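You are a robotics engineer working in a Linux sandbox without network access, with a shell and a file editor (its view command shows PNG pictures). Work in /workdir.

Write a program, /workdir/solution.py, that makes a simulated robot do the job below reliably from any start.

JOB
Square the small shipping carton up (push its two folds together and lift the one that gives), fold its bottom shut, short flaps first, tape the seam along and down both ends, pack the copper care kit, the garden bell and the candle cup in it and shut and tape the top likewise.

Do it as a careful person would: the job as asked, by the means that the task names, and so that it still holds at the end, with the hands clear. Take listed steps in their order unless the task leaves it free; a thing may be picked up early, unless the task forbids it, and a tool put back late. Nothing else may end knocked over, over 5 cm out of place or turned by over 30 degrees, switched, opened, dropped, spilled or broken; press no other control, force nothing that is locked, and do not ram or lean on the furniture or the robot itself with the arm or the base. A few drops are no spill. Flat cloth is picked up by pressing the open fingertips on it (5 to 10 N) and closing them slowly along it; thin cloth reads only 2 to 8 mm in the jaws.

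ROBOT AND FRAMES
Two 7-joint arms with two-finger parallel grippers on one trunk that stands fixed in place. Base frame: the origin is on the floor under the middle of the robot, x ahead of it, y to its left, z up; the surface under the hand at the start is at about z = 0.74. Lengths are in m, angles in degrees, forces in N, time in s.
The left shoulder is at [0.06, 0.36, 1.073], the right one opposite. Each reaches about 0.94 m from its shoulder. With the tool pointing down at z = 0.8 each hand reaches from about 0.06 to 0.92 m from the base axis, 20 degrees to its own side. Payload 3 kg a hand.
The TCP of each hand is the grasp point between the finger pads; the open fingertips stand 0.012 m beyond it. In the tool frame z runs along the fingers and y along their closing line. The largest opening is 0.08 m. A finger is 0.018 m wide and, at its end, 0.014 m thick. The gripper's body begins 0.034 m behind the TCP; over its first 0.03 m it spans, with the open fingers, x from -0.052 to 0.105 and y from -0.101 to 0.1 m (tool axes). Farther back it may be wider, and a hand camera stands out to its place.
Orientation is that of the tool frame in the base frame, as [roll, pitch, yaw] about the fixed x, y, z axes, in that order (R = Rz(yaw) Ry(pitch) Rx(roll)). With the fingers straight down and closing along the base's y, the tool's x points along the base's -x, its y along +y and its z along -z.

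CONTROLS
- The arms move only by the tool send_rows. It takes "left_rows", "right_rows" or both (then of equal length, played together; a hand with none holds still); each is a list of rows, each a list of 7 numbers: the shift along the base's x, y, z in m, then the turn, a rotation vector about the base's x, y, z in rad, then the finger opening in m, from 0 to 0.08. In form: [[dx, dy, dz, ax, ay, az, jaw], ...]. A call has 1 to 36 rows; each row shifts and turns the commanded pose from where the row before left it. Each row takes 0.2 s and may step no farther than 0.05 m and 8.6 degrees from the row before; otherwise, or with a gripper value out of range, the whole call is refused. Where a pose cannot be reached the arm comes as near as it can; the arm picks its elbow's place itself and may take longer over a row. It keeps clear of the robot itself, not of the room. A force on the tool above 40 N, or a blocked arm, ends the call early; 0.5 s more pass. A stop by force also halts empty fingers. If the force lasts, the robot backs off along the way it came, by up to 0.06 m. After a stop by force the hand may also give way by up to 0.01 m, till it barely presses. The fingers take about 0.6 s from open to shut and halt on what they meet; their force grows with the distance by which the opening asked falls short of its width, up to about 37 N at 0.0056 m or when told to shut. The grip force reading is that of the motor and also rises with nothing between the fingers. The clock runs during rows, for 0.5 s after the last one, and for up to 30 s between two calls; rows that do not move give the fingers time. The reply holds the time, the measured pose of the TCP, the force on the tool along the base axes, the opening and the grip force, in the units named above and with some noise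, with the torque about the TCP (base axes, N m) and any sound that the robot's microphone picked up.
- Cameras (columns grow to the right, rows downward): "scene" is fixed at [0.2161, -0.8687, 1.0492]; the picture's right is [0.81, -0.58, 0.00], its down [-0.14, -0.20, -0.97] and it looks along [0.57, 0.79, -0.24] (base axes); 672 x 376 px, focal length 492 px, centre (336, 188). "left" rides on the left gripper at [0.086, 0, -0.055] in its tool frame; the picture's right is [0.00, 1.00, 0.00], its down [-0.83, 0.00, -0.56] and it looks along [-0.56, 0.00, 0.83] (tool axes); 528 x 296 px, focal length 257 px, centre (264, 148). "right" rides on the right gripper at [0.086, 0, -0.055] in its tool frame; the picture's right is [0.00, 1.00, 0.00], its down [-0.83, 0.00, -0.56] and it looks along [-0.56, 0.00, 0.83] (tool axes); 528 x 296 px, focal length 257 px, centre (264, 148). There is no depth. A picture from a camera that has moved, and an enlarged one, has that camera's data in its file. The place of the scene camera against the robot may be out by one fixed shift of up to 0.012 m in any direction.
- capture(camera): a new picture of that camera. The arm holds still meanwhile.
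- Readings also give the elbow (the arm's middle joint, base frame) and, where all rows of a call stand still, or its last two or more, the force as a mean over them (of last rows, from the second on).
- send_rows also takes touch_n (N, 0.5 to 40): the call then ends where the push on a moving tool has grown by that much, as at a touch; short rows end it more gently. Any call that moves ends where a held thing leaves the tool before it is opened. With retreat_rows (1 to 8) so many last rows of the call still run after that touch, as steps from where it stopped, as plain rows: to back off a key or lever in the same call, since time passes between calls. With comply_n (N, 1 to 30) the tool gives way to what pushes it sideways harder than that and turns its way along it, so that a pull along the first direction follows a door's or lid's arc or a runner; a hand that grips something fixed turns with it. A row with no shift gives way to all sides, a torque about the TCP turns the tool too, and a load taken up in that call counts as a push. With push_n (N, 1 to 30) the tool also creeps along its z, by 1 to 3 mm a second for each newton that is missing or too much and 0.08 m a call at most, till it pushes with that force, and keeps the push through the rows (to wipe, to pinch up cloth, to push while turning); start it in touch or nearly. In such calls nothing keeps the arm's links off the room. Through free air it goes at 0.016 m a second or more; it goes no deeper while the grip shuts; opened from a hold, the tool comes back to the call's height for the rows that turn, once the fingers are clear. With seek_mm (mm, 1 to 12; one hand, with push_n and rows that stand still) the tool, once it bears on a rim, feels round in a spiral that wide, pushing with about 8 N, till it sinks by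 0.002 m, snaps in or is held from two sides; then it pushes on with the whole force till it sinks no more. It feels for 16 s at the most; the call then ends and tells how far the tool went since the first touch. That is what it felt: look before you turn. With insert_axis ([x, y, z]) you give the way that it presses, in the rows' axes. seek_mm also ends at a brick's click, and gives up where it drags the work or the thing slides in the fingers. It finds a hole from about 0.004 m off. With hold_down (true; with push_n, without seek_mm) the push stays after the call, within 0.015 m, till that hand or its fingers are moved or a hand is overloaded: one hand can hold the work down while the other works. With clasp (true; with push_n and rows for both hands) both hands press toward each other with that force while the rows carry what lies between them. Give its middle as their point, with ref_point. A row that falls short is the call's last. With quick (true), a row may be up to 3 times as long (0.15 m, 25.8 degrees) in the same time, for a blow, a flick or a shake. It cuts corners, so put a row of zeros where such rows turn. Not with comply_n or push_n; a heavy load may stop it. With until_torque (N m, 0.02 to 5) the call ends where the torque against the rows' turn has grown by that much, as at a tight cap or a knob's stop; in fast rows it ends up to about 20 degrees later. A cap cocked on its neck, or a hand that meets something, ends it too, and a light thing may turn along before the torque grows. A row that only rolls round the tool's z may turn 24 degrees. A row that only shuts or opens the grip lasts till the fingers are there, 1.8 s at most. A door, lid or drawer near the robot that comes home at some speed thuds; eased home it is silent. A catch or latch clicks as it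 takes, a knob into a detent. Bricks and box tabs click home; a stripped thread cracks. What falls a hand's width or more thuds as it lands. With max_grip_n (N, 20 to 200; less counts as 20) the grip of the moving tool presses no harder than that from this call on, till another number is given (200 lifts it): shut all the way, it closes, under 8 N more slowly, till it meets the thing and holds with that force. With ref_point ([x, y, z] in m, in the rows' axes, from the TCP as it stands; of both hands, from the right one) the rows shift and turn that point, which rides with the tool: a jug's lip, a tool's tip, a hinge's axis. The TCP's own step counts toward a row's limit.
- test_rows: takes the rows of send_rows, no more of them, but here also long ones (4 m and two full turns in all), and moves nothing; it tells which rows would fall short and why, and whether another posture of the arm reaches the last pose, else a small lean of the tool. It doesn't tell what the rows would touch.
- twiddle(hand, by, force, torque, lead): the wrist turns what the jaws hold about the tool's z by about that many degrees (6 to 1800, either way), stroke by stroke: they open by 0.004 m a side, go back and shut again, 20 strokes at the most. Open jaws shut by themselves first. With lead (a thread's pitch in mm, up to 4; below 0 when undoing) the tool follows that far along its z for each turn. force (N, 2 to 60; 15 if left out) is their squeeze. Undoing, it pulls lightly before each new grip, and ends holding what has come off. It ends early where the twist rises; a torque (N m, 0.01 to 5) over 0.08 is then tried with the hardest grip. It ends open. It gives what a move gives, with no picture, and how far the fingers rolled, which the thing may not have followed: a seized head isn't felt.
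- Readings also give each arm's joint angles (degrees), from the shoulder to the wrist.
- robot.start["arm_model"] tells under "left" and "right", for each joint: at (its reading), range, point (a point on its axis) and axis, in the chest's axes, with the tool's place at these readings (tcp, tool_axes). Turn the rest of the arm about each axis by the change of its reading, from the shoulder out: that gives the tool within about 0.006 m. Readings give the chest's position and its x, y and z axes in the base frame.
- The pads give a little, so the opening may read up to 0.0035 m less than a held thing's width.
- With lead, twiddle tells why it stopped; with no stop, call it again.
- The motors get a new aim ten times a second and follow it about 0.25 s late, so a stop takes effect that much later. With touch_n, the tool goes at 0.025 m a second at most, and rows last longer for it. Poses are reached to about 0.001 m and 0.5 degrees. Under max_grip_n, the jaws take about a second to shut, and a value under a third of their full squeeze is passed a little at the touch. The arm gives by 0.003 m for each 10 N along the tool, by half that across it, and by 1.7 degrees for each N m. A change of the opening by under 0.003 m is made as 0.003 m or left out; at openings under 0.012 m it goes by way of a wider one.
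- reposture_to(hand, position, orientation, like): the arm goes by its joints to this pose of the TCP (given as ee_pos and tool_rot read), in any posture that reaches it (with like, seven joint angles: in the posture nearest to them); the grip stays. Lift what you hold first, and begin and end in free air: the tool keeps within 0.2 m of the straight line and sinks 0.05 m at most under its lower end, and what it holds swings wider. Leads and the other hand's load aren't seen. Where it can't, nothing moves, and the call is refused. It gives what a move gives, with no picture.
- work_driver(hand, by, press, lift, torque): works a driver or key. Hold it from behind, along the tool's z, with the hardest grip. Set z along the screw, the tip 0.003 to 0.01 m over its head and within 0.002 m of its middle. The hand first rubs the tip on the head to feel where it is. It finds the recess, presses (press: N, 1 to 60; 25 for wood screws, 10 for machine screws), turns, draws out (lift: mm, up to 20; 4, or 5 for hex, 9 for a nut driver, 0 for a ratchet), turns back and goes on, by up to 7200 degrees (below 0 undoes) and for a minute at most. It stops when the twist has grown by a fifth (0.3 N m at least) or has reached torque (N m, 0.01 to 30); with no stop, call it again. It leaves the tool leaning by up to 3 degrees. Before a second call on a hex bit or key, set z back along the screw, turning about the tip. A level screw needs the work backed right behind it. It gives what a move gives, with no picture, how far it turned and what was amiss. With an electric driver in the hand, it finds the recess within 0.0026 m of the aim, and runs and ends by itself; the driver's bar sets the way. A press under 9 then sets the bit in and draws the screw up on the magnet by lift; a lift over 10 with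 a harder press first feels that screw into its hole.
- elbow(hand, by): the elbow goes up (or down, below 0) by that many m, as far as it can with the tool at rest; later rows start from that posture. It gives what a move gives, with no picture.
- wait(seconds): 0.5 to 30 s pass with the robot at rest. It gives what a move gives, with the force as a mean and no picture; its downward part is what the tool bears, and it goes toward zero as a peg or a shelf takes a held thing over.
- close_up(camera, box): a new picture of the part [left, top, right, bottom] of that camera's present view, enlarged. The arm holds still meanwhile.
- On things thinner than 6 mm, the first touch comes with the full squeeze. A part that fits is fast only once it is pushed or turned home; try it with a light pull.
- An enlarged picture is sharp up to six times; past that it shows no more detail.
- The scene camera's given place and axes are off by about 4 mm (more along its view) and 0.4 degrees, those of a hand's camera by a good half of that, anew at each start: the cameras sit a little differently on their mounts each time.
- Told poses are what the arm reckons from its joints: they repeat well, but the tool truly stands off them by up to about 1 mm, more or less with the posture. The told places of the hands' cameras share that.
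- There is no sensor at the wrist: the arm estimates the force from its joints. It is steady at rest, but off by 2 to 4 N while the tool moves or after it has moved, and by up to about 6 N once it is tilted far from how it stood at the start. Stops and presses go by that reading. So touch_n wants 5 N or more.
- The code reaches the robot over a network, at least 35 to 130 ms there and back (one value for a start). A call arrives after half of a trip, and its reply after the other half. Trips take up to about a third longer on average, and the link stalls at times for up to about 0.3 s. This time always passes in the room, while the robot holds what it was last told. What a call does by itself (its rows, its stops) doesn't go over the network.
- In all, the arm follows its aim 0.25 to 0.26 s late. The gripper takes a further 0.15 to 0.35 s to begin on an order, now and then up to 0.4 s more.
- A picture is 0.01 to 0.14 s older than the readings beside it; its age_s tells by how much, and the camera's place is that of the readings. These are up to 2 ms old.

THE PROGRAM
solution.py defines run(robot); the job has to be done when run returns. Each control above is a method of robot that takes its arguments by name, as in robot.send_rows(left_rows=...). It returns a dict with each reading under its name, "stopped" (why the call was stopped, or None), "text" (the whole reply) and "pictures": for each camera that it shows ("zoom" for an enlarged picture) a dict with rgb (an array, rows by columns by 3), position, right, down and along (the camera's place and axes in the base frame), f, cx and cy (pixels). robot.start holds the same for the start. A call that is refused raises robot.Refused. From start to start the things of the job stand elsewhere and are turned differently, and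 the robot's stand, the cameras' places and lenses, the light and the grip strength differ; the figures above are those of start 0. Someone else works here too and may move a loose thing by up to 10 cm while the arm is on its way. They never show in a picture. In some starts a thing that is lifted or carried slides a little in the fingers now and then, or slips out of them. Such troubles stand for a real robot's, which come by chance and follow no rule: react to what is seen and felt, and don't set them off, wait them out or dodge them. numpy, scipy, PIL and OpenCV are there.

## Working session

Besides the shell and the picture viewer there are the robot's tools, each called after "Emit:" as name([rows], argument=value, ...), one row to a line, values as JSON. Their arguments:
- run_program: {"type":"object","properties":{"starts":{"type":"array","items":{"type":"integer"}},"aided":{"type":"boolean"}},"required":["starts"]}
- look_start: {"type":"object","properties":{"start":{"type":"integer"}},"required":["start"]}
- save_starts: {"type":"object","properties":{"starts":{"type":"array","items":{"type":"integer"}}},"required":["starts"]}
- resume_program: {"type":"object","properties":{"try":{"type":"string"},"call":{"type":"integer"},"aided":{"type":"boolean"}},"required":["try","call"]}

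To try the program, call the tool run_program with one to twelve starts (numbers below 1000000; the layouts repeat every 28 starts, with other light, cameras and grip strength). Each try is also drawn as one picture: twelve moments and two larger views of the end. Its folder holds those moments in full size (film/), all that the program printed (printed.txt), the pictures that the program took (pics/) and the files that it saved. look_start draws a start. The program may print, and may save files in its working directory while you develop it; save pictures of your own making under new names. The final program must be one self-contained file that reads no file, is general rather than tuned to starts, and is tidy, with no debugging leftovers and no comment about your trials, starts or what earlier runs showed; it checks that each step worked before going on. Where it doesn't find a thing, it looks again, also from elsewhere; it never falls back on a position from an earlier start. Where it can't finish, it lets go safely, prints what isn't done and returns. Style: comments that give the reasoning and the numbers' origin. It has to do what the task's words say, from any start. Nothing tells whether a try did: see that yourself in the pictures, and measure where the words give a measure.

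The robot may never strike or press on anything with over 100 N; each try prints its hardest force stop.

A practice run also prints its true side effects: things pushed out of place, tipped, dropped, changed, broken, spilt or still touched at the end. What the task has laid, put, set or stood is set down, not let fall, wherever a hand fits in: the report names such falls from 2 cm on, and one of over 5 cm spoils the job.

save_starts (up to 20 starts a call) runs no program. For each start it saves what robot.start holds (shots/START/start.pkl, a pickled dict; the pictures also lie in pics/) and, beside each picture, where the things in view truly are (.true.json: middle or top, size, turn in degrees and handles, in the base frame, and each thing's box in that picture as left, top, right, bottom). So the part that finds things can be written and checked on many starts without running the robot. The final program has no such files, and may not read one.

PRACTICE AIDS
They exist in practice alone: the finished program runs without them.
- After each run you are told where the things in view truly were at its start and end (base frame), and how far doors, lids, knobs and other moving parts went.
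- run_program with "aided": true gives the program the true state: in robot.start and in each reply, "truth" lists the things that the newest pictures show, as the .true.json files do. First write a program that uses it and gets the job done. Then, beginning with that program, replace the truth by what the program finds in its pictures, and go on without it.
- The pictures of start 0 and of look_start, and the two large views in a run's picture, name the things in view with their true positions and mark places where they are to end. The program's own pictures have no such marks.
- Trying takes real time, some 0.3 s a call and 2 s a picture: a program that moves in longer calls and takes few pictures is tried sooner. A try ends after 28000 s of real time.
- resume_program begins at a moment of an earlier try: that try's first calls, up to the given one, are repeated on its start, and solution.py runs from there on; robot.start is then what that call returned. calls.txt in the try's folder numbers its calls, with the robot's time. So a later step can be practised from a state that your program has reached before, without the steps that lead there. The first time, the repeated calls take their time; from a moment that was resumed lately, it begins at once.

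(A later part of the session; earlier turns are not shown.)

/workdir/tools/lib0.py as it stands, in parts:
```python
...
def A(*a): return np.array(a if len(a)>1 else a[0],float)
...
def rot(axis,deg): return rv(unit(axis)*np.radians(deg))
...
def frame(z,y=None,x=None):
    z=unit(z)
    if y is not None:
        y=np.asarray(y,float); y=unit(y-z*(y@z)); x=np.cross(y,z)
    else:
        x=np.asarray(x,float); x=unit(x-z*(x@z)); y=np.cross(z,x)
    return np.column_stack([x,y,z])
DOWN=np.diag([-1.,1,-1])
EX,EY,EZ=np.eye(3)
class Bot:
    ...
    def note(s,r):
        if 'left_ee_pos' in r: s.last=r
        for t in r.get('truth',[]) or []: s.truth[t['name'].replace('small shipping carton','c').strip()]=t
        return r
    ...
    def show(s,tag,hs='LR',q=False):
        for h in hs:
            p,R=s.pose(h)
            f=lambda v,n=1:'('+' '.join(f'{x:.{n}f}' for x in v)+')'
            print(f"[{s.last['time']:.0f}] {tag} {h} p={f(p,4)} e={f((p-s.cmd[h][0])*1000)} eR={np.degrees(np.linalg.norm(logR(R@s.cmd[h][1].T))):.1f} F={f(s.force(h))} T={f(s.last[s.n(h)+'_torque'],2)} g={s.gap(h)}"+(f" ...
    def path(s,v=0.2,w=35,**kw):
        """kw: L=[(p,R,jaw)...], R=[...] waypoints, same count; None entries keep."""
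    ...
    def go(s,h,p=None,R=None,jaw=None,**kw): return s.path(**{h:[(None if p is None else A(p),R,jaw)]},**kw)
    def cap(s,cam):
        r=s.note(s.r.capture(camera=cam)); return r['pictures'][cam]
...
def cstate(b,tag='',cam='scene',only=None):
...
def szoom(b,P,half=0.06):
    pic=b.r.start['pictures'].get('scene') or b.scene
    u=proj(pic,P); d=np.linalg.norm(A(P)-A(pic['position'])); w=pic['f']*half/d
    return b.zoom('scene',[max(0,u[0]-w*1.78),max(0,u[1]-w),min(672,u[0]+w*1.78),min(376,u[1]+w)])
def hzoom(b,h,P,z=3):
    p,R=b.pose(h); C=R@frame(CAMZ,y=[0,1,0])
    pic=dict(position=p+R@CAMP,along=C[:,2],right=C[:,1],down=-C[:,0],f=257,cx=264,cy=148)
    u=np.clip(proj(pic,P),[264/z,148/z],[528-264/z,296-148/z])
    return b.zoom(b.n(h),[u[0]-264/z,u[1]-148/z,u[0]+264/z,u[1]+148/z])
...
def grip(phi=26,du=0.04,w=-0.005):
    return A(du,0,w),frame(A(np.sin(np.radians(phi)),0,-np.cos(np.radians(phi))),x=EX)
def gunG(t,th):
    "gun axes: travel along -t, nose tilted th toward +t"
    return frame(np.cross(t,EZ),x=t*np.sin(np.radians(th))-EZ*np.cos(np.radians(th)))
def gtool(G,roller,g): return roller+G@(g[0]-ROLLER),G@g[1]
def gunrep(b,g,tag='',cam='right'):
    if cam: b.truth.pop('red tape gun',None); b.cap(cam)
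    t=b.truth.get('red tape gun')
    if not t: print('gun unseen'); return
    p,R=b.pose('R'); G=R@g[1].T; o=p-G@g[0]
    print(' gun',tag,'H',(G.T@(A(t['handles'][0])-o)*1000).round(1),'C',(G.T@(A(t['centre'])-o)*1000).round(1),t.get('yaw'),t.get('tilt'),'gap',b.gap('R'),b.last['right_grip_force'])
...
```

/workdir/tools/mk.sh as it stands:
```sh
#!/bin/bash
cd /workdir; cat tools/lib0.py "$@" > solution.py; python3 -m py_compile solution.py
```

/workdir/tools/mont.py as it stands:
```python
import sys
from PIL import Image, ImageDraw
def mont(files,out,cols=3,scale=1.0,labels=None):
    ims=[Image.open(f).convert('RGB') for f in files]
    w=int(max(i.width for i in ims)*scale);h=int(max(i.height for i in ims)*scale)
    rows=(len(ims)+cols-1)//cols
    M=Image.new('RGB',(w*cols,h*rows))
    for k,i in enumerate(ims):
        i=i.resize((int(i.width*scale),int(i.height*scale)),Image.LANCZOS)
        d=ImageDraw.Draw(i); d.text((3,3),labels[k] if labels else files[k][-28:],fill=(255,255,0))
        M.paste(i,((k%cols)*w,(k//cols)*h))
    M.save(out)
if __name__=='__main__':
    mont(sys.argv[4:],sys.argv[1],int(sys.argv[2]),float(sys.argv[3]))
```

```bash
cd /workdir && for r in 005 006 007 008 009 010 016 017 018 019 020 021 022; do d=$(ls -d runs/${r}_*); echo "== $d"; grep -i -E "gun|STOP|left the tool|thud" $d/printed.txt | cut -c1-150 | head -14; done; for e in 8 9 10 11; do echo "--- e$e"; cat ex/e$e.py | head -30; done
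```

```text
== runs/005_start0
[2.7] above R p=[ 0.7045 -0.6616  0.8693] e=[-0.5  0.4  0.3] eR=0.2 F=[ 1.6 -3.1 -0.2] T=[ 0.4   0.26 -0.15] gap=0.05 gf=0.0 q=[-19.5  42.2  -6.8  86.
[4.3] at R p=[ 0.7057 -0.6614  0.7698] e=[0.7 0.6 0.8] eR=0.2 F=[ 0.7 -2.8  0.7] T=[ 0.32 -0.02  0.02] gap=0.05 gf=0.0 q=[-20.3  52.8  -5.7  84.1   6.
[5.7] grip R p=[ 0.7052 -0.6616  0.7695] e=[0.2 0.4 0.5] eR=0.2 F=[ 0.3 -2.8 -0.2] T=[ 0.46 -0.22 -0.05] gap=0.022 gf=37.7 q=[-20.3  52.8  -5.7  84.2 
[7.8] up R p=[ 0.7053 -0.6618  0.9191] e=[0.3 0.2 0.1] eR=0.9 F=[ 2.6 -3.7 -5.4] T=[ 0.38  0.67 -0.03] gap=0.022 gf=36.8 q=[-19.4  38.4  -7.   85.2   
{'name': 'red tape gun', 'centre': [0.784, -0.643, 0.917], 'size': [0.307, 0.125, 0.058], 'yaw': 1.0, 'tilt': 1, 'foot_top_z': [0.886, 0.949], 'handle
[11.0] show R p=[ 0.4653 -0.4068  0.9307] e=[0.3 0.2 0.7] eR=0.3 F=[ 1.  -0.6 -4.9] T=[ 0.09  0.55 -0.07] gap=0.022 gf=36.7 q=[ -5.9  -9.9  -0.7 153.6
[13.8] show R p=[ 0.5192 -0.5625  0.9306] e=[0.4203 0.3356 0.6   ] eR=0.1 F=[ 1.7 -1.4 -4.5] T=[-0.21  0.45  0.03] gap=0.022 gf=37.0 q=[-11.6   4.4 -1
[16.0] show R p=[ 0.6673 -0.6351  0.9305] e=[ 0.3 -0.1  0.5] eR=0.7 F=[ 1.9 -1.  -4.4] T=[-0.31  0.13 -0.11] gap=0.022 gf=37.1 q=[ -19.1   28.9   -6. 
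[18.2] show R p=[ 0.6694 -0.6349  0.9378] e=[-1.4076  0.1    -1.3924] eR=6.8 F=[ 1.8 -3.4 -8. ] T=[ 0.    0.31 -0.04] gap=0.022 gf=36.9 q=[ -17.    70
[19.2] show R p=[ 0.6695 -0.6345  0.9387] e=[-10.5   0.5  -4.3] eR=51.9 F=[ 0.5 -1.9 -5.9] T=[-0.13  0.1   0.  ] gap=0.022 gf=37.5 q=[ -17.    70.1  -
[21.6] show R p=[ 0.5166 -0.5704  0.9381] e=[-11.372   1.628  -4.9  ] eR=51.0 F=[ 1.5 -2.4 -6.1] T=[ 0.08  0.35 -0.04] gap=0.022 gf=36.9 q=[-12.8  25.
[23.6] show R p=[ 0.4538 -0.4189  0.9378] e=[-11.2   1.1  -5.2] eR=51.2 F=[ 1.  -3.7 -5.9] T=[0.28 0.37 0.05] gap=0.022 gf=37.0 q=[ -6.4  -3.7 -15.6 1
[27.6] show R p=[ 0.453  -0.4072  0.9255] e=[-12.   -0.2  -4.5] eR=51.3 F=[ 3.4 -0.3 -6.8] T=[ 0.01  0.55 -0.17] gap=0.022 gf=36.7 q=[-15.   -1.8  26.
[29.6] show R p=[ 0.4537 -0.41    0.9161] e=[-11.3      0.8076  -4.7076] eR=51.5 F=[ 0.8  1.  -6.4] T=[0.04 0.2  0.09] gap=0.022 gf=36.8 q=[ -0.2  28.
== runs/006_start0
STOPPED stopped in row 6 (right hand): the held thing left the tool; the commanded pose is now the measured one
[12.2] gun R p=[ 0.5499 -0.2004  0.8609] e=[-0.1 -0.4  0.9] eR=0.4 F=[ 1.  -1.4 -2.3] T=[0.2  0.11 0.07] gap=0.0 gf=27.4 q=[ -0.4  15.8  17.8 134.3  -
[15.6] look L p=[ 0.5589 -0.0394  1.0232] e=[-6.1    20.7672  7.0488] eR=7.7 F=[0.6 2.5 0.3] T=[-0.31  0.03 -0.03] gap=0.08 gf=0.0 q=[ 39.3  35.2   8.
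{'name': 'red tape gun', 'centre': [0.764, -0.678, 0.769], 'size': [0.307, 0.125, 0.058], 'yaw': 12.0, 'tilt': 0, 'foot_top_z': [0.74, 0.798], 'handle
[16.5] look L p=[ 0.5589 -0.0393  1.0233] e=[-6.1     0.8672 87.1488] eR=7.7 F=[0.7 2.5 0.4] T=[-0.31  0.03 -0.03] gap=0.08 gf=0.2 q=[ 39.3  35.1   8.
[20.0] look L p=[0.5367 0.0008 1.0802] e=[-6.1971  0.8    86.1776] eR=7.9 F=[0.8 1.  0.3] T=[-0.16  0.02 -0.01] gap=0.08 gf=0.2 q=[ 33.8   9.8   1.9 1
[21.7] look L p=[0.4797 0.012  1.0353] e=[-6.4613  1.0727 85.5511] eR=7.6 F=[1.5 0.6 2.1] T=[-0.11  0.2  -0.09] gap=0.08 gf=0.0 q=[ 33.4  -6.3   6.2 1
[23.5] look L p=[0.4905 0.0682 1.0283] e=[-6.6688  0.3688 86.217 ] eR=7.6 F=[ 0.7  0.9 -1.2] T=[-0.15  0.11 -0.19] gap=0.08 gf=0.0 q=[ 75.3 -13.2 -40.
== runs/007_start0
[5.5] grip R p=[ 0.7045 -0.6616  0.7696] e=[-0.5  0.4  0.6] eR=0.2 F=[ 2.6 -2.  -1.8] T=[0.29 0.11 0.07] gap=0.022 gf=37.7 q=[-20.4  52.6  -5.7  84.3 
[7.2] up R p=[ 0.7046 -0.661   0.8884] e=[-0.4  1.  -0.6] eR=0.9 F=[ 1.2 -1.7 -5.6] T=[ 0.24  0.54 -0.01] gap=0.022 gf=36.7 q=[-19.4  40.7  -6.9  86.1
[12.8] gun R p=[ 0.48   -0.12    0.8614] e=[0.  0.  1.4] eR=0.9 F=[ 1.7 -1.9 -4.7] T=[-0.22  0.07 -0.02] gap=0.022 gf=37.6 q=[  7.7  11.7  21.1 141.  
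[15.2] look L p=[0.5353 0.0907 1.0169] e=[0.1328 0.7    0.7488] eR=0.1 F=[-1.  -0.3  0.5] T=[ 0.01 -0.02  0.05] gap=0.08 gf=0.1 q=[25.5 22.1 -1.4 94.8
{'name': 'red tape gun', 'centre': [0.463, -0.041, 0.86], 'size': [0.307, 0.125, 0.058], 'yaw': 90.0, 'tilt': 0, 'foot_top_z': [0.829, 0.89], 'handles
[17.0] look L p=[0.5354 0.0898 0.9568] e=[ 0.2328 -0.2     0.6488] eR=0.1 F=[-0.9  0.2  1.1] T=[0.   0.03 0.07] gap=0.08 gf=0.1 q=[25.6 25.8 -1.1 98.3
[18.4] look L p=[0.4726 0.09   0.9945] e=[-0.2971  0.      0.4776] eR=0.1 F=[ 1.1  0.8 -1.1] T=[-0.08  0.03 -0.04] gap=0.08 gf=0.0 q=[ 31.5  -0.5   0.
[20.1] look L p=[0.4155 0.1009 0.9502] e=[-0.6613 -0.0273  0.4511] eR=0.2 F=[2.7 0.9 0.3] T=[-0.2   0.24 -0.03] gap=0.08 gf=0.1 q=[ 15.7 -12.1  17.1 1
[22.1] look L p=[0.427  0.1577 0.9426] e=[-0.1688 -0.1312  0.517 ] eR=0.3 F=[ 0.4 -0.6  1.3] T=[ 0.07  0.04 -0.03] gap=0.08 gf=0.0 q=[ 44.1  -4.8 -36.
== runs/008_start4
[3.5] pre L p=[0.7395 0.0138 0.8646] e=[-0.5    -0.4553 -0.0676] eR=0.2 F=[-2.7  2.1 -0.3] T=[-0.3  -0.16  0.33] gap=0.0499 gf=0.1 q=[ -1.5  52.8  31.
[3.5] pre R p=[ 0.7397 -0.413   0.8668] e=[-0.3    -0.4385 -1.3981] eR=0.3 F=[-0.2  1.5 -1.2] T=[-0.25 -0.18 -0.08] gap=0.0499 gf=0.0 q=[ -21.6   40.3
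[6.0] down L p=[0.7396 0.007  0.7565] e=[-0.4     0.7447  0.508 ] eR=0.1 F=[-0.4  1.5  1.4] T=[-0.08  0.04  0.11] gap=0.0499 gf=0.0 q=[  1.4  65.9  29
[6.0] down R p=[ 0.7399 -0.413   0.755 ] e=[-0.1    -0.4385 -0.6981] eR=0.3 F=[0.  1.3 0.3] T=[-0.26 -0.16 -0.08] gap=0.0499 gf=0.1 q=[ -20.7   52.7  
== runs/009_start19
[6.4] down L p=[0.6907 0.052  0.7561] e=[0.7    0.9163 0.6342] eR=0.2 F=[-0.1 -1.3 -1. ] T=[-0.11  0.03  0.27] gap=0.0499 gf=0.2 q=[ -0.5  54.9  26.3 
[6.4] down R p=[ 0.6901 -0.3565  0.7549] e=[ 0.1    -0.553   0.6451] eR=0.0 F=[3.4 1.6 1.1] T=[-0.01  0.22  0.05] gap=0.0499 gf=0.1 q=[-13.8  43.8  13
STOPPED stopped in row 15 (right hand): the force on the tool changed by as much as was asked; the commanded pose now lies on the row's line, as far a
[10.0] touch L p=[0.6909 0.0537 0.7572] e=[0.9    2.6163 1.7342] eR=0.2 F=[ 0.  -0.3  0.2] T=[-0.11 -0.14  0.31] gap=0.0499 gf=0.0 q=[ -0.7  54.8  26.
[10.0] touch R p=[ 0.6899 -0.3324  0.755 ] e=[0. 0. 0.] eR=0.0 F=[2.1 1.  0.7] T=[-0.07  0.23  0.13] gap=0.0499 gf=0.0 q=[-11.9  43.8  13.3 106.5   1.
[11.6] 5 L p=[0.691  0.0536 0.7571] e=[1.     2.5163 1.6342] eR=0.2 F=[-0.3 -0.8  0.7] T=[-0.1  -0.14  0.31] gap=0.0499 gf=0.0 q=[ -0.7  54.8  26.3  9
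[11.6] 5 R p=[ 0.6897 -0.3325  0.7625] e=[-0.2    -0.5794 -0.3384] eR=0.0 F=[ 2.3  0.1 -0.3] T=[0.05 0.41 0.11] gap=0.0499 gf=0.0 q=[-12.   42.8  13.4
[12.7] 10 L p=[0.691  0.0537 0.7571] e=[1.     2.6163 1.6342] eR=0.2 F=[ 0.  -0.9  0.7] T=[-0.09 -0.14  0.3 ] gap=0.0499 gf=0.2 q=[ -0.7  54.8  26.3  
[12.7] 10 R p=[ 0.6898 -0.3316  0.7753] e=[-0.1    -1.3875 -0.5123] eR=0.0 F=[1.  2.6 0.1] T=[-0.17  0.2   0.  ] gap=0.0499 gf=0.1 q=[-12.2  41.2  13.
[13.9] 20 L p=[0.691  0.0537 0.757 ] e=[1.     2.6163 1.5342] eR=0.2 F=[ 0.1 -0.8  0.2] T=[-0.1  -0.14  0.3 ] gap=0.0499 gf=0.1 q=[ -0.7  54.8  26.3  
[13.9] 20 R p=[ 0.6896 -0.3248  0.8   ] e=[-0.3    -1.3547 -1.0681] eR=0.0 F=[2.5 0.4 0.9] T=[ 0.02  0.28 -0.15] gap=0.0499 gf=0.1 q=[-12.1  38.1  14.
[15.8] 40 L p=[0.691  0.0537 0.757 ] e=[1.     2.6163 1.5342] eR=0.1 F=[-0.1 -1.   0.1] T=[-0.11 -0.13  0.33] gap=0.0499 gf=0.0 q=[ -0.7  54.8  26.3  
[15.8] 40 R p=[ 0.6901 -0.2982  0.8454] e=[ 0.2    -0.802  -0.7832] eR=0.0 F=[ 2.  -0.9 -0.4] T=[0.17 0.2  0.05] gap=0.0499 gf=0.0 q=[-10.8  33.1  15.
[17.6] 60 L p=[0.691  0.0536 0.757 ] e=[1.     2.5163 1.5342] eR=0.1 F=[-0.2 -1.   0.1] T=[-0.04 -0.11  0.34] gap=0.0499 gf=0.6 q=[ -0.7  54.8  26.3  
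== runs/010_start20
STOPPED stopped in row 11 (right hand): the force on the tool changed by as much as was asked; the
STOPPED stopped in row 6 (right hand): the force on the tool passed its limit at 40 N (the reading
   NOTE stops so far: 1, the hardest at 40 N
   NOTE stops so far: 1, the hardest at 40 N
   NOTE stops so far: 1, the hardest at 40 N
   NOTE stops so far: 1, the hardest at 40 N
   NOTE stops so far: 1, the hardest at 40 N
   NOTE stops so far: 1, the hardest at 40 N
== runs/016_start20
== runs/017_start20
{'name': 'red tape gun', 'centre': [0.719, -0.507, 0.844], 'size': [0.307, 0.125, 0.058], 'yaw': 9.0, 'tilt': 25, 'foot_top_z': [0.753, 0.936], 'handl
{'name': 'red tape gun', 'centre': [0.717, -0.508, 0.839], 'size': [0.307, 0.125, 0.058], 'yaw': 9.0, 'tilt': 30, 'foot_top_z': [0.736, 0.942], 'handl
{'name': 'red tape gun', 'centre': [0.724, -0.506, 0.844], 'size': [0.307, 0.125, 0.058], 'yaw': 9.0, 'tilt': 24, 'foot_top_z': [0.755, 0.933], 'handl
{'name': 'red tape gun', 'centre': [0.724, -0.506, 0.844], 'size': [0.307, 0.125, 0.058], 'yaw': 9.0, 'tilt': 24, 'foot_top_z': [0.755, 0.933], 'handl
{'name': 'red tape gun', 'centre': [0.728, -0.506, 0.851], 'size': [0.307, 0.125, 0.058], 'yaw': 8.0, 'tilt': 14, 'foot_top_z': [0.786, 0.915], 'handl
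{'name': 'red tape gun', 'centre': [0.728, -0.506, 0.851], 'size': [0.307, 0.125, 0.058], 'yaw': 8.0, 'tilt': 14, 'foot_top_z': [0.786, 0.916], 'handl
== runs/018_start20
 gun shut H [ 0.4 -0.  -3.3] C [93.6 17.9 -0.6] 10.0 1 gap 0.022 24.9
 gun up H [ 0.2  0.3 -3.7] C [93.3 17.3 -0.7] 10.0 2 gap 0.022 24.5
 gun vert H [ 0.4 -0.1 -3.6] C [93.5 17.1 -0.3] -78.0 88 gap 0.022 24.6
 gun drawn H [ 0.1 -0.1 -4.1] C [93.2 17.6 -0.8] -83.0 88 gap 0.022 24.7
dict_keys(['c', 'copper care kit', 'c inside', 'garden bell', 'candle cup', 'c back bottom flap', 'c right bottom flap', 'c front bottom flap', 'c bac
== runs/019_start20
STOPPED stopped in row 19 (left hand): the arm was blocked (hand on something outside); the comman
 gun end H [-0.6  0.4 -4.2] C [93.3 16.8 -1. ] -103.0 88 gap 0.022 25.2
dict_keys(['c', 'copper care kit', 'c inside', 'garden bell', 'candle cup', 'c back top flap', 'c right top flap', 'c back wall', 'c right wall', 'car
== runs/020_start20
 gun end H [-0.6 -0.2 -3. ] C [93.3 17.5 -1.3] -106.0 88 gap 0.022 25.1
== runs/021_start20
 gun end H [-0.4  0.4 -3.7] C [92.6 17.3 -1.6] -5.0 88 gap 0.022 25.0
== runs/022_start20
--- e8
def run(robot):
    b=Bot(robot)
    pic=robot.start['pictures']['scene']; o=A(pic['position'])
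    P=A(0.55,-0.33,1.0)
    d=unit((P-o)*[1,1,0])
    for R in (frame(-EZ,y=d),frame(-EZ,x=-d)):
        b.go('R',P,R,0.04); szoom(b,P+EZ*0.08,0.12); szoom(b,P+EZ*0.015,0.04); print(b.pose('R'))
    b.go('R',P,DOWN,0.04)
    for du,dz in ((0.035,0),(0.035,-0.008),(0.02,-0.013)):
        b.go('R',A(0.65,-0.5,0.98),DOWN,0.05); b.cap('right')
        t=b.truth['red tape gun']; H=A(t['handles'][0]); u=unit(A(t['centre'])-H); u=rot(EZ,-np.degrees(np.arctan2(18,94)))@u
        G=frame(EZ,x=u); R=G@DOWN; p=H+u*du+EZ*dz
        b.path(R=[(p+EZ*0.08,R),(p,)],v=0.15); b.show('at','R'); b.go('R',jaw=0.0); print(b.last['right_grip_force'])
        szoom(b,p,0.05)
        r=b.go('R',p+EZ*0.1,v=0.06); b.show('up','R'); b.cap('right'); print(b.truth['red tape gun'])
        b.path(R=[(p+EZ*0.15,),(p+EZ*0.1,)],v=0.25); b.cap('right'); print(b.truth['red tape gun'])
        szoom(b,p+EZ*0.1,0.07)
        b.go('R',p,v=0.06); b.go('R',jaw=0.05); b.go('R',p+EZ*0.1)
--- e9
def run(robot):
    b=Bot(robot)
    c=A(b.truth['c']['centre']); c[2]=0.74
    g=grip()
    p,R=pick2(b,g)
    szoom(b,p+EZ*0.12,0.08)
    b.go('R',A(0.66,-0.42,1.07))
    t=EX; G=gunG(t,0)
    zs=0.7524+0.012
    P=A(c[0]+0.06,c[1]-0.15,zs)
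    def put(P,G,**k): return b.go('R',*gtool(G,P,g),**k)
    put(P+EZ*0.1,G); b.show('vert','R',True); gunrep(b,g,'vert')
    RL=rot(EX,-30)@frame(-EZ,x=EY)
    b.go('L',c+[0.0,0.02,0.08],RL,0.05); b.go('L',c+[0,0.02,0.017],v=0.05); b.show('hold','L')
    put(P+EZ*0.02,G); b.note(robot.wait(seconds=0.5)); b.show('above','R',True); b.cap('left'); hzoom(b,'L',P)
    for dz in (0.002,0,-0.002):
        put(P+EZ*dz,G,v=0.02); b.show(dz,'R')
    hzoom(b,'L',P)
    for dy in (0.01,0.03,0.06,0.10):
        put(P+EZ*dz-EX*dy,G,v=0.03); b.show(dy,'R')
    gunrep(b,g,'drawn'); hzoom(b,'L',P-EX*0.06,2)
    Q=P-EX*0.1
    for dz in (0.005,0.015,0.03,0.06):
        put(Q+EZ*dz,G,v=0.03); b.show(dz,'R'); hzoom(b,'L',Q+EX*0.03,2)
    print(b.truth.keys())
--- e10
def run(robot):
    b=Bot(robot); b.jaw['R']=0
    c=A(0.69,-0.075,0.74)
    g=grip(); t=EX; G=gunG(t,0)
    zs=0.7524+0.012
    P=A(c[0]+0.08,c[1]-0.15,zs)
    def put(P,G,**k): return b.go('R',*gtool(G,P,g),**k)
    def rest(tag): b.path(R=[(None,)]*3); b.show(tag,'R')
    b.go('L',*campose(c+[0.0,0.13,0.14],c+[0.02,-0.15,0.02],-EX),0.08); b.show('L','L',True)
    put(P+EZ*0.01,G); rest('above')
    x=0
    for dz in (-0.002,-0.004,-0.006,-0.008):
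        put(P+EZ*dz-EX*x,G,v=0.02); rest(dz)
        x+=0.025
        put(P+EZ*dz-EX*x,G,v=0.03); b.show('mv','R'); rest('drawn'); hzoom(b,'L',P-EX*0.05,2.5)
    Q=P-EX*x
    for dz in (0.005,0.015,0.03,0.06):
        put(Q+EZ*dz,G,v=0.03); rest(dz); hzoom(b,'L',Q+EX*0.03,2.5)
    gunrep(b,g,'end')
    print(b.truth.keys())
--- e11
def run(robot):
    b=Bot(robot); b.jaw['R']=0
    c=A(0.69,-0.075,0.74)
    g=grip(); t=EX
    def put(P,G,**k): return b.go('R',*gtool(G,P,g),**k)
    def rest(tag): b.path(R=[(None,)]*3); b.show(tag,'R')
    RL=rot(EX,-25)@frame(-EZ,x=EY)
    b.go('L',A(0.66,0.15,0.95),RL,0.08); b.go('L',A(0.66,0.15,0.81)); b.show('L','L',True)
    for th,x,y,z,dz in ((20,0.69,-0.04,0.750,-0.007),):
        G=gunG(t,th); P=A(x,y,z+0.012)
        put(P+EZ*0.05,G); put(P+EZ*0.005,G,v=0.05); rest('above')
        put(P+EZ*dz,G,v=0.02); b.note(robot.wait(seconds=2)); rest(th); hzoom(b,'L',P,3)
        put(P+EZ*dz-EX*0.04,G,v=0.03); rest('drawn'); hzoom(b,'L',P-EX*0.02,3)
        put(P+EZ*dz-EX*0.08,G,v=0.03); rest('drawn'); hzoom(b,'L',P-EX*0.02,3)
        put(P+EZ*0.015-EX*0.08,G,v=0.03); rest('up'); hzoom(b,'L',P-EX*0.02,3)
    gunrep(b,g,'end')
```

```bash
cd /workdir && cat > ex/e27.py <<'E'
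def run(robot):
    b=Bot(robot); b.jaw['R']=0; b.scene=b.cap('scene')
    C=A(0.677,-0.1215,0.871); s=EX; l=EY
    g=grip()
    zt=C[2]+0.0555+0.0036
    def gp(x,z,th=0): return gtool(gunG(s,th),A(C[0],C[1],zt+z)+s*x,g)
    RL=rot(s,-40)@frame(-EZ,x=l)
    def lp(u): return A(C[0],C[1],zt+u)+s*0.02+l*0.06-RL@A(0.009,0,0.012),RL,0.06
    b.go('L',b.cmd['L'][0]+EZ*0.06+EY*0.05); b.go('L',R=DOWN); b.path(L=[lp(0.03)]); b.path(L=[lp(-0.005)],v=0.04); b.show('hold','LR',True)
    b.path(R=[gp(-0.045,0.007)],v=0.03); b.show('a','R',True)
    r=b.note(robot.elbow(hand='right',by=0.3)); b.show('elbow','R',True); print(r['text'][-200:],r['right_elbow'])
    b.path(R=[gp(-0.10,0.008,10),gp(-0.1136,0.008,14)],v=0.03,w=20); b.show('edge','LR',True); cstate(b,'',only='none')
    for al,th in ((30,24),(60,37),(90,50)):
        r=0.008-0.003*al/90
        x=-0.1136-r*np.sin(np.radians(al))-0.003*(al<90); z=r*np.cos(np.radians(al))
        b.path(R=[gp(x,z,th)],v=0.02,w=15); b.show((al,round(x,4),round(z,4)),'R',True)
    for x,z,th in ((-0.1186,-0.015,51),(-0.1186,-0.03,51),(-0.1186,-0.045,51),(-0.1186,-0.06,51)):
        b.path(R=[gp(x,z,th)],v=0.02); b.show((x,z),'R',True)
    cstate(b,'',only='none'); szoom(b,A(0.56,-0.12,0.89),0.08)
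    gunrep(b,g,'down')
    for x,th in ((-0.124,44),(-0.127,38),(-0.130,32),(-0.133,26),(-0.136,20),(-0.16,20)):
        b.path(R=[gp(x,-0.06,th)],v=0.03,w=15); b.show((x,th),'R',True)
    b.path(R=[gp(-0.17,0.05,20)],v=0.1)
    szoom(b,A(0.56,-0.12,0.89),0.08)
    b.go('L',b.cmd['L'][0]+EZ*0.06+EY*0.03)
    b.go('L',A(0.8,0.0,1.0),rot(EZ,-150)@DOWN); b.show('q','L',True); b.cap('left')
E
tools/mk.sh ex/e27.py
```

```text
(no output)
```

Emit:
resume_program(try="034_start20", call=137, aided=true)

```text
start 20: the program ran to its end; ended at 251 s after 30 calls; force stops 0; side effects: ship gun is still touched; picture: runs/041_start20/film.png
truly, at the start (base frame, m): small shipping carton middle [0.69, -0.075, 0.742], turned -90.0 degrees; copper care kit middle [0.715, 0.345, 0.756], turned 86.0 degrees; small shipping carton inside top [0.64, -0.075, 0.818], turned -90.0 degrees; garden bell middle [0.826, 0.197, 0.765], turned -48.0 degrees; candle cup middle [0.55, 0.226, 0.759], turned -122.0 degrees; small shipping carton back bottom flap middle [0.596, -0.225, 0.751], turned to 0.0 degrees (shut 90.0, open 0.0); small shipping carton right bottom flap middle [0.6, -0.26, 0.744], turned to -0.0 degrees (shut 90.0, open 0.0); small shipping carton front bottom flap middle [0.596, -0.075, 0.742], turned to 0.0 degrees (shut 90.0, open 0.0); small shipping carton back wall middle [0.69, -0.225, 0.751], turned to 178.0 degrees (shut 90.0, open 0.0); small shipping carton left bottom flap middle [0.6, -0.04, 0.748], turned to 0.0 degrees (shut 90.0, open 0.0); small shipping carton right wall middle [0.69, -0.26, 0.744], turned to 2.0 degrees (shut 90.0, open 0.0); small shipping carton left wall middle [0.69, -0.04, 0.748], turned to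 2.0 degrees (shut 90.0, open 0.0); small shipping carton back top flap middle [0.784, -0.225, 0.751], turned to 0.0 degrees (shut 90.0, open 0.0); small shipping carton right top flap middle [0.78, -0.26, 0.744], turned to -0.0 degrees (shut 90.0, open 0.0); small shipping carton front top flap middle [0.784, -0.075, 0.742], turned to 0.0 degrees (shut 90.0, open 0.0); small shipping carton left top flap middle [0.78, -0.04, 0.748], turned to 0.0 degrees (shut 90.0, open 0.0)
truly, at the end (base frame, m): small shipping carton middle [0.682, -0.044, 0.871], turned -178.0 degrees; copper care kit middle [0.715, 0.345, 0.756], turned 86.0 degrees; small shipping carton inside top [0.685, -0.121, 0.921], turned -178.0 degrees; candle cup middle [0.55, 0.226, 0.759], turned -122.0 degrees; red tape gun middle [0.504, -0.12, 1.13], turned -5.0 degrees; small shipping carton front bottom flap middle [0.684, -0.083, 0.927], turned to 90.3 degrees (shut 90.0, open 0.0); small shipping carton left bottom flap middle [0.756, -0.117, 0.921], turned to 93.3 degrees (shut 90.0, open 0.0); small shipping carton left wall middle [0.794, -0.117, 0.871], turned to 87.5 degrees (shut 90.0, open 0.0); small shipping carton back bottom flap middle [0.681, -0.16, 0.927], turned to 90.1 degrees (shut 90.0, open 0.0); small shipping carton right bottom flap middle [0.608, -0.126, 0.919], turned to 97.0 degrees (shut 90.0, open 0.0); small shipping carton front top flap middle [0.682, -0.045, 0.778], turned to 0.3 degrees (shut 90.0, open 0.0); small shipping carton back wall middle [0.682, -0.198, 0.871], turned to 92.5 degrees (shut 90.0, open 0.0); small shipping carton left top flap middle [0.794, -0.117, 0.782], turned to -0.0 degrees (shut 90.0, open 0.0); small shipping carton right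 wall middle [0.57, -0.126, 0.871], turned to 87.5 degrees (shut 90.0, open 0.0); small shipping carton back top flap middle [0.682, -0.197, 0.778], turned to 1.1 degrees (shut 90.0, open 0.0); small shipping carton right top flap middle [0.57, -0.126, 0.782], turned to 0.0 degrees (shut 90.0, open 0.0)
truly, parts that move: small shipping carton back bottom flap turns from 90 (shut) to 0 (open) degrees: 0 at the start, 0 to 90.4 on the way, 90.1 at the end; small shipping carton right bottom flap turns from 90 (shut) to 0 (open) degrees: -0 at the start, -0 to 97.1 on the way, 97 at the end; small shipping carton front bottom flap turns from 90 (shut) to 0 (open) degrees: 0 at the start, 0 to 90.4 on the way, 90.3 at the end; small shipping carton back wall turns from 90 (shut) to 0 (open) degrees: 178 at the start, 92.5 to 178 on the way, 92.5 at the end; small shipping carton left bottom flap turns from 90 (shut) to 0 (open) degrees: 0 at the start, 0 to 93.3 on the way, 93.3 at the end; small shipping carton right wall turns from 90 (shut) to 0 (open) degrees: 2 at the start, 2 to 87.5 on the way, 87.5 at the end; small shipping carton left wall turns from 90 (shut) to 0 (open) degrees: 2 at the start, 2 to 87.5 on the way, 87.5 at the end; small shipping carton back top flap turns from 90 (shut) to 0 (open) degrees: 0 at the start, 0 to 1.2 on the way, 1.1 at the end
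0.0 tilt=90 
[225] (30, np.float64(-0.1201), np.float64(0.0061)) R p=(0.5057 -0.1172 1.1283) e=(-0.8 -0.7 -0.8) eR=0.5 F=(3.0 2.1 -2.8) T=(-0.26 0.16 -0.10) g=0.022 q=(-19 -20 30 142 89 66 -145)
[228] (60, np.float64(-0.1218), np.float64(0.003)) R p=(0.4612 -0.1164 1.1092) e=(-1.4 0.1 -0.6) eR=0.3 F=(3.1 0.3 -3.6) T=(0.16 0.24 -0.20) g=0.022 q=(-17 -30 31 153 100 66 -161)
   NOTE heard: rip
[231] (90, np.float64(-0.1186), np.float64(0.0)) R p=(0.4271 -0.1165 1.0801) e=(-1.4 -0.0 -1.3) eR=0.7 F=(1.8 2.3 -3.4) T=(-0.15 0.46 -0.19) g=0.0221 q=(-13 -35 32 162 111 65 -178)
[233] (-0.1186, -0.015) R p=(0.4245 -0.1170 1.0621) e=(-1.3 -0.5 -2.0) eR=0.5 F=(0.5 1.7 -2.2) T=(0.08 0.76 -0.17) g=0.0221 q=(-14 -33 33 163 114 65 -183)
[235] (-0.1186, -0.03) R p=(0.4248 -0.1167 1.0481) e=(-1.0 -0.2 -1.0) eR=0.5 F=(0.1 2.3 -2.6) T=(-0.01 0.59 -0.21) g=0.0221 q=(-15 -30 34 163 115 66 -186)
[236] (-0.1186, -0.045) R p=(0.4246 -0.1171 1.0327) e=(-1.2 -0.6 -1.4) eR=0.4 F=(0.4 2.2 -1.7) T=(-0.02 0.73 -0.27) g=0.0221 q=(-16 -28 35 164 116 65 -189)
[237] (-0.1186, -0.06) R p=(0.4244 -0.1166 1.0182) e=(-1.4 -0.1 -0.9) eR=0.4 F=(1.4 1.7 -2.4) T=(-0.09 0.66 -0.09) g=0.0221 q=(-16 -25 36 164 118 65 -192)
  <> c=[0.68, -0.045, 0.871] yaw=-179.0 tilt=90 
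 gun down H [ 0.1  0.7 -3.7] C [94.8 16.2 -1.5] -2.0 89 gap 0.0221 24.9
[239] (-0.124, 44) R p=(0.4383 -0.1168 1.0331) e=(-1.3 -0.3 -1.1) eR=0.4 F=(2.3 1.8 -4.4) T=(0.01 0.21 -0.36) g=0.0221 q=(-17 -24 35 160 112 64 -182)
[241] (-0.127, 38) R p=(0.4534 -0.1164 1.0440) e=(-1.0 0.1 -1.1) eR=0.3 F=(1.8 1.5 -2.8) T=(-0.12 0.29 -0.37) g=0.0221 q=(-18 -23 34 156 106 63 -173)
   NOTE heard: snap
[242] (-0.13, 32) R p=(0.4692 -0.1170 1.0535) e=(-1.0 -0.5 -0.7) eR=0.3 F=(1.8 2.1 -3.3) T=(-0.20 0.40 -0.30) g=0.0221 q=(-18 -20 34 152 101 63 -165)
[243] (-0.133, 26) R p=(0.4845 -0.1160 1.0616) e=(-2.3 0.5 0.4) eR=0.6 F=(-4.8 1.2 0.4) T=(-0.17 0.77 -0.44) g=0.0221 q=(-20 -17 33 148 95 63 -156)
[245] (-0.136, 20) R p=(0.5024 -0.1170 1.0672) e=(-1.7 -0.5 1.1) eR=0.3 F=(-5.2 0.6 3.1) T=(-0.23 0.63 -0.39) g=0.0221 q=(-20 -14 33 144 90 64 -148)
[246] (-0.16, 20) R p=(0.4793 -0.1165 1.0649) e=(-0.8 -0.0 -1.2) eR=0.5 F=(3.2 1.1 -2.8) T=(0.11 0.35 -0.13) g=0.0221 q=(-19 -18 32 148 92 65 -149)
   NOTE left hand out of reach, approached as far as the arm can: row 8 (row 8: the arm is stretched; short by 0.004 m and 2.0 degrees)
[251] q L p=(0.7689 -0.0086 1.0009) e=(0.0 0.0 0.0) eR=0.0 F=(0.3 2.5 3.3) T=(-0.20 0.02 0.03) g=0.0598 q=(18 69 29 22 -15 90 -104)
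```

```bash
cd /workdir && head -30 runs/041_start20/printed.txt | cut -c1-200; d=runs/041_start20/pics; python3 tools/mont.py v/a.png 2 1 $d/*zoom.png $(ls $d/*left.png | tail -1)
```

```text
[214] hold L p=(0.6968 -0.0611 0.9437) e=(-0.2 -0.4 3.6) eR=0.5 F=(-0.9 2.5 5.7) T=(-0.25 0.01 0.39) g=0.0598 q=(-5 48 43 90 11 34 -76)
[214] hold R p=(0.6737 -0.1161 1.1354) e=(0.0 -0.2 -0.1) eR=0.1 F=(2.0 1.2 1.3) T=(-0.17 0.16 -0.31) g=0.022 q=(-52 33 73 106 39 52 -98)
[215] a R p=(0.6644 -0.1166 1.1354) e=(0.0 -0.1 1.5) eR=0.3 F=(4.0 1.6 6.7) T=(-0.10 0.27 -0.13) g=0.022 q=(-54 33 75 108 40 51 -100)
[217] elbow R p=(0.6645 -0.1162 1.1354) e=(0.1 0.3 1.5) eR=0.6 F=(2.6 1.7 6.4) T=(0.13 0.42 -0.27) g=0.022 q=(-21 15 32 105 64 67 -111)
ch, approached as far as the arm can: row 1
chest position: [-0.0002, 0.0001, 1.0729]
chest axes: [[1.0, 0.0, 0.0003], [0.0, 1.0, 0.0001], [-0.0003, -0.0001, 1.0]]
stops so far: 1, the hardest at 48 N [0.2151, -0.3729, 1.3601]
   NOTE heard: rip, rip, rip
[222] edge L p=(0.6967 -0.0610 0.9437) e=(-0.3 -0.3 3.6) eR=0.6 F=(-1.0 2.4 5.7) T=(-0.25 -0.01 0.40) g=0.0598 q=(-5 48 43 90 11 34 -76)
[222] edge R p=(0.5474 -0.1167 1.1376) e=(0.2 -0.2 0.7) eR=0.7 F=(2.8 1.7 6.9) T=(-0.09 -0.05 -0.26) g=0.022 q=(-22 -11 31 132 81 67 -133)
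  <> c=[0.679, -0.045, 0.871] yaw=180.0 tilt=90 
[225] (30, np.float64(-0.1201), np.float64(0.0061)) R p=(0.5057 -0.1172 1.1283) e=(-0.8 -0.7 -0.8) eR=0.5 F=(3.0 2.1 -2.8) T=(-0.26 0.16 -0.10) g=0.022 q=(-19 -20 30 142 89 66 -145)
[228] (60, np.float64(-0.1218), np.float64(0.003)) R p=(0.4612 -0.1164 1.1092) e=(-1.4 0.1 -0.6) eR=0.3 F=(3.1 0.3 -3.6) T=(0.16 0.24 -0.20) g=0.022 q=(-17 -30 31 153 100 66 -161)
   NOTE heard: rip
[231] (90, np.float64(-0.1186), np.float64(0.0)) R p=(0.4271 -0.1165 1.0801) e=(-1.4 -0.0 -1.3) eR=0.7 F=(1.8 2.3 -3.4) T=(-0.15 0.46 -0.19) g=0.0221 q=(-13 -35 32 162 111 65 -178)
[233] (-0.1186, -0.015) R p=(0.4245 -0.1170 1.0621) e=(-1.3 -0.5 -2.0) eR=0.5 F=(0.5 1.7 -2.2) T=(0.08 0.76 -0.17) g=0.0221 q=(-14 -33 33 163 114 65 -183)
[235] (-0.1186, -0.03) R p=(0.4248 -0.1167 1.0481) e=(-1.0 -0.2 -1.0) eR=0.5 F=(0.1 2.3 -2.6) T=(-0.01 0.59 -0.21) g=0.0221 q=(-15 -30 34 163 115 66 -186)
[236] (-0.1186, -0.045) R p=(0.4246 -0.1171 1.0327) e=(-1.2 -0.6 -1.4) eR=0.4 F=(0.4 2.2 -1.7) T=(-0.02 0.73 -0.27) g=0.0221 q=(-16 -28 35 164 116 65 -189)
[237] (-0.1186, -0.06) R p=(0.4244 -0.1166 1.0182) e=(-1.4 -0.1 -0.9) eR=0.4 F=(1.4 1.7 -2.4) T=(-0.09 0.66 -0.09) g=0.0221 q=(-16 -25 36 164 118 65 -192)
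  <> c=[0.68, -0.045, 0.871] yaw=-179.0 tilt=90 
 gun down H [ 0.1  0.7 -3.7] C [94.8 16.2 -1.5] -2.0 89 gap 0.0221 24.9
[239] (-0.124, 44) R p=(0.4383 -0.1168 1.0331) e=(-1.3 -0.3 -1.1) eR=0.4 F=(2.3 1.8 -4.4) T=(0.01 0.21 -0.36) g=0.0221 q=(-17 -24 35 160 112 64 -182)
[241] (-0.127, 38) R p=(0.4534 -0.1164 1.0440) e=(-1.0 0.1 -1.1) eR=0.3 F=(1.8 1.5 -2.8) T=(-0.12 0.29 -0.37) g=0.0221 q=(-18 -23 34 156 106 63 -173)
   NOTE heard: snap
[242] (-0.13, 32) R p=(0.4692 -0.1170 1.0535) e=(-1.0 -0.5 -0.7) eR=0.3 F=(1.8 2.1 -3.3) T=(-0.20 0.40 -0.30) g=0.0221 q=(-18 -20 34 152 101 63 -165)
[243] (-0.133, 26) R p=(0.4845 -0.1160 1.0616) e=(-2.3 0.5 0.4) eR=0.6 F=(-4.8 1.2 0.4) T=(-0.17 0.77 -0.44) g=0.0221 q=(-20 -17 33 148 95 63 -156)
[245] (-0.136, 20) R p=(0.5024 -0.1170 1.0672) e=(-1.7 -0.5 1.1) eR=0.3 F=(-5.2 0.6 3.1) T=(-0.23 0.63 -0.39) g=0.0221 q=(-20 -14 33 144 90 64 -148)
[246] (-0.16, 20) R p=(0.4793 -0.1165 1.0649) e=(-0.8 -0.0 -1.2) eR=0.5 F=(3.2 1.1 -2.8) T=(0.11 0.35 -0.13) g=0.0221 q=(-19 -18 32 148 92 65 -149)
   NOTE left hand out of reach, approached as far as the arm can: row 8 (row 8: the arm is stretched; short by 0.004 m and 2.0 degrees)
```

View /workdir/v/a.png

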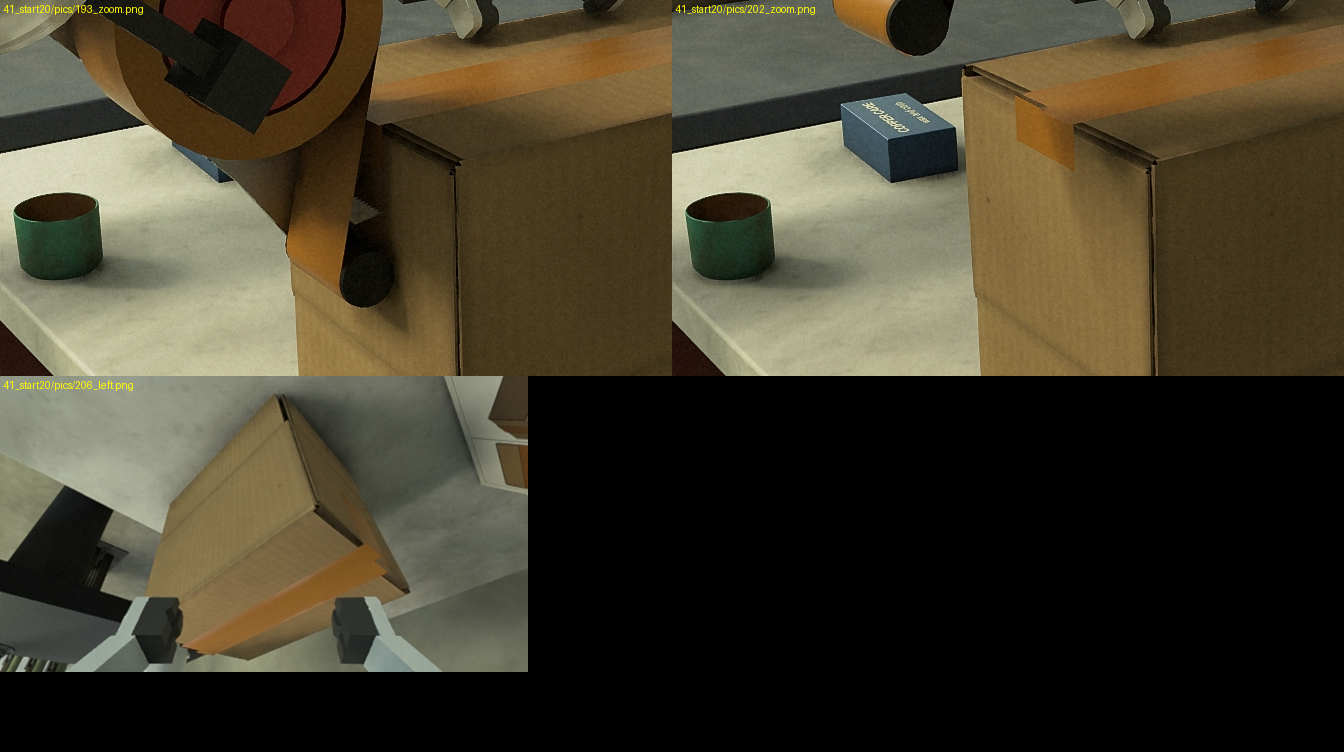

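```bash
cd /workdir && cat > ex/e28.py <<'E'
def run(robot):
    b=Bot(robot); b.jaw['R']=0; b.scene=b.cap('scene')
    C=A(0.677,-0.1215,0.871); s=EX; l=EY
    g=grip()
    zt=C[2]+0.0555+0.0036
    def gp(x,z,th=0): return gtool(gunG(s,th),A(C[0],C[1],zt+z)+s*x,g)
    def rest(tag): b.path(R=[(None,)]*3); b.show(tag,'R')
    RL=rot(s,-40)@frame(-EZ,x=l)
    def lp(u): return A(C[0],C[1],zt+u)+s*0.02+l*0.06-RL@A(0.009,0,0.012),RL,0.06
    b.go('L',b.cmd['L'][0]+EZ*0.06+EY*0.05); b.go('L',R=DOWN); b.path(L=[lp(0.03)]); b.path(L=[lp(-0.013)],v=0.04); b.show('hold','L',True)
    b.path(R=[gp(-0.045,0.007)],v=0.03)
    r=b.note(robot.elbow(hand='right',by=0.3))
    b.path(R=[gp(-0.10,0.008,10),gp(-0.1136,0.008,14)],v=0.03,w=20); 
    b.path(R=[gp(-0.12,0.006,24),gp(-0.122,0.003,37),gp(-0.122,0,50),gp(-0.128,-0.035,52)],v=0.02,w=15); rest('free')
    for x in (-0.122,-0.119,-0.117,-0.1155,-0.114,-0.1125,-0.111,-0.1095):
        b.path(R=[gp(x,-0.035,52)],v=0.02); rest(x)
    szoom(b,A(0.56,-0.12,0.89),0.08)
    for z in (-0.045,-0.055,-0.065,-0.075,-0.085):
        b.path(R=[gp(-0.1115,z,52)],v=0.02); rest(z)
    cstate(b,'',only='none'); gunrep(b,g,'down')
    for x,th in ((-0.124,44),(-0.127,38),(-0.129,34),(-0.131,30),(-0.16,30)):
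        b.path(R=[gp(x,-0.085,th)],v=0.03,w=15); b.show((x,th),'R',True)
    b.path(R=[gp(-0.17,0.05,20)],v=0.1)
    szoom(b,A(0.56,-0.12,0.89),0.08)
    b.go('L',b.cmd['L'][0]+EZ*0.06+EY*0.03)
    b.go('L',A(0.78,0.0,0.98),rot(EX,-15)@rot(EZ,-170)@DOWN); b.show('q','L',True); hzoom(b,'L',A(0.79,-0.12,0.89),2.5)
E
tools/mk.sh ex/e28.py
```

```text
(no output)
```

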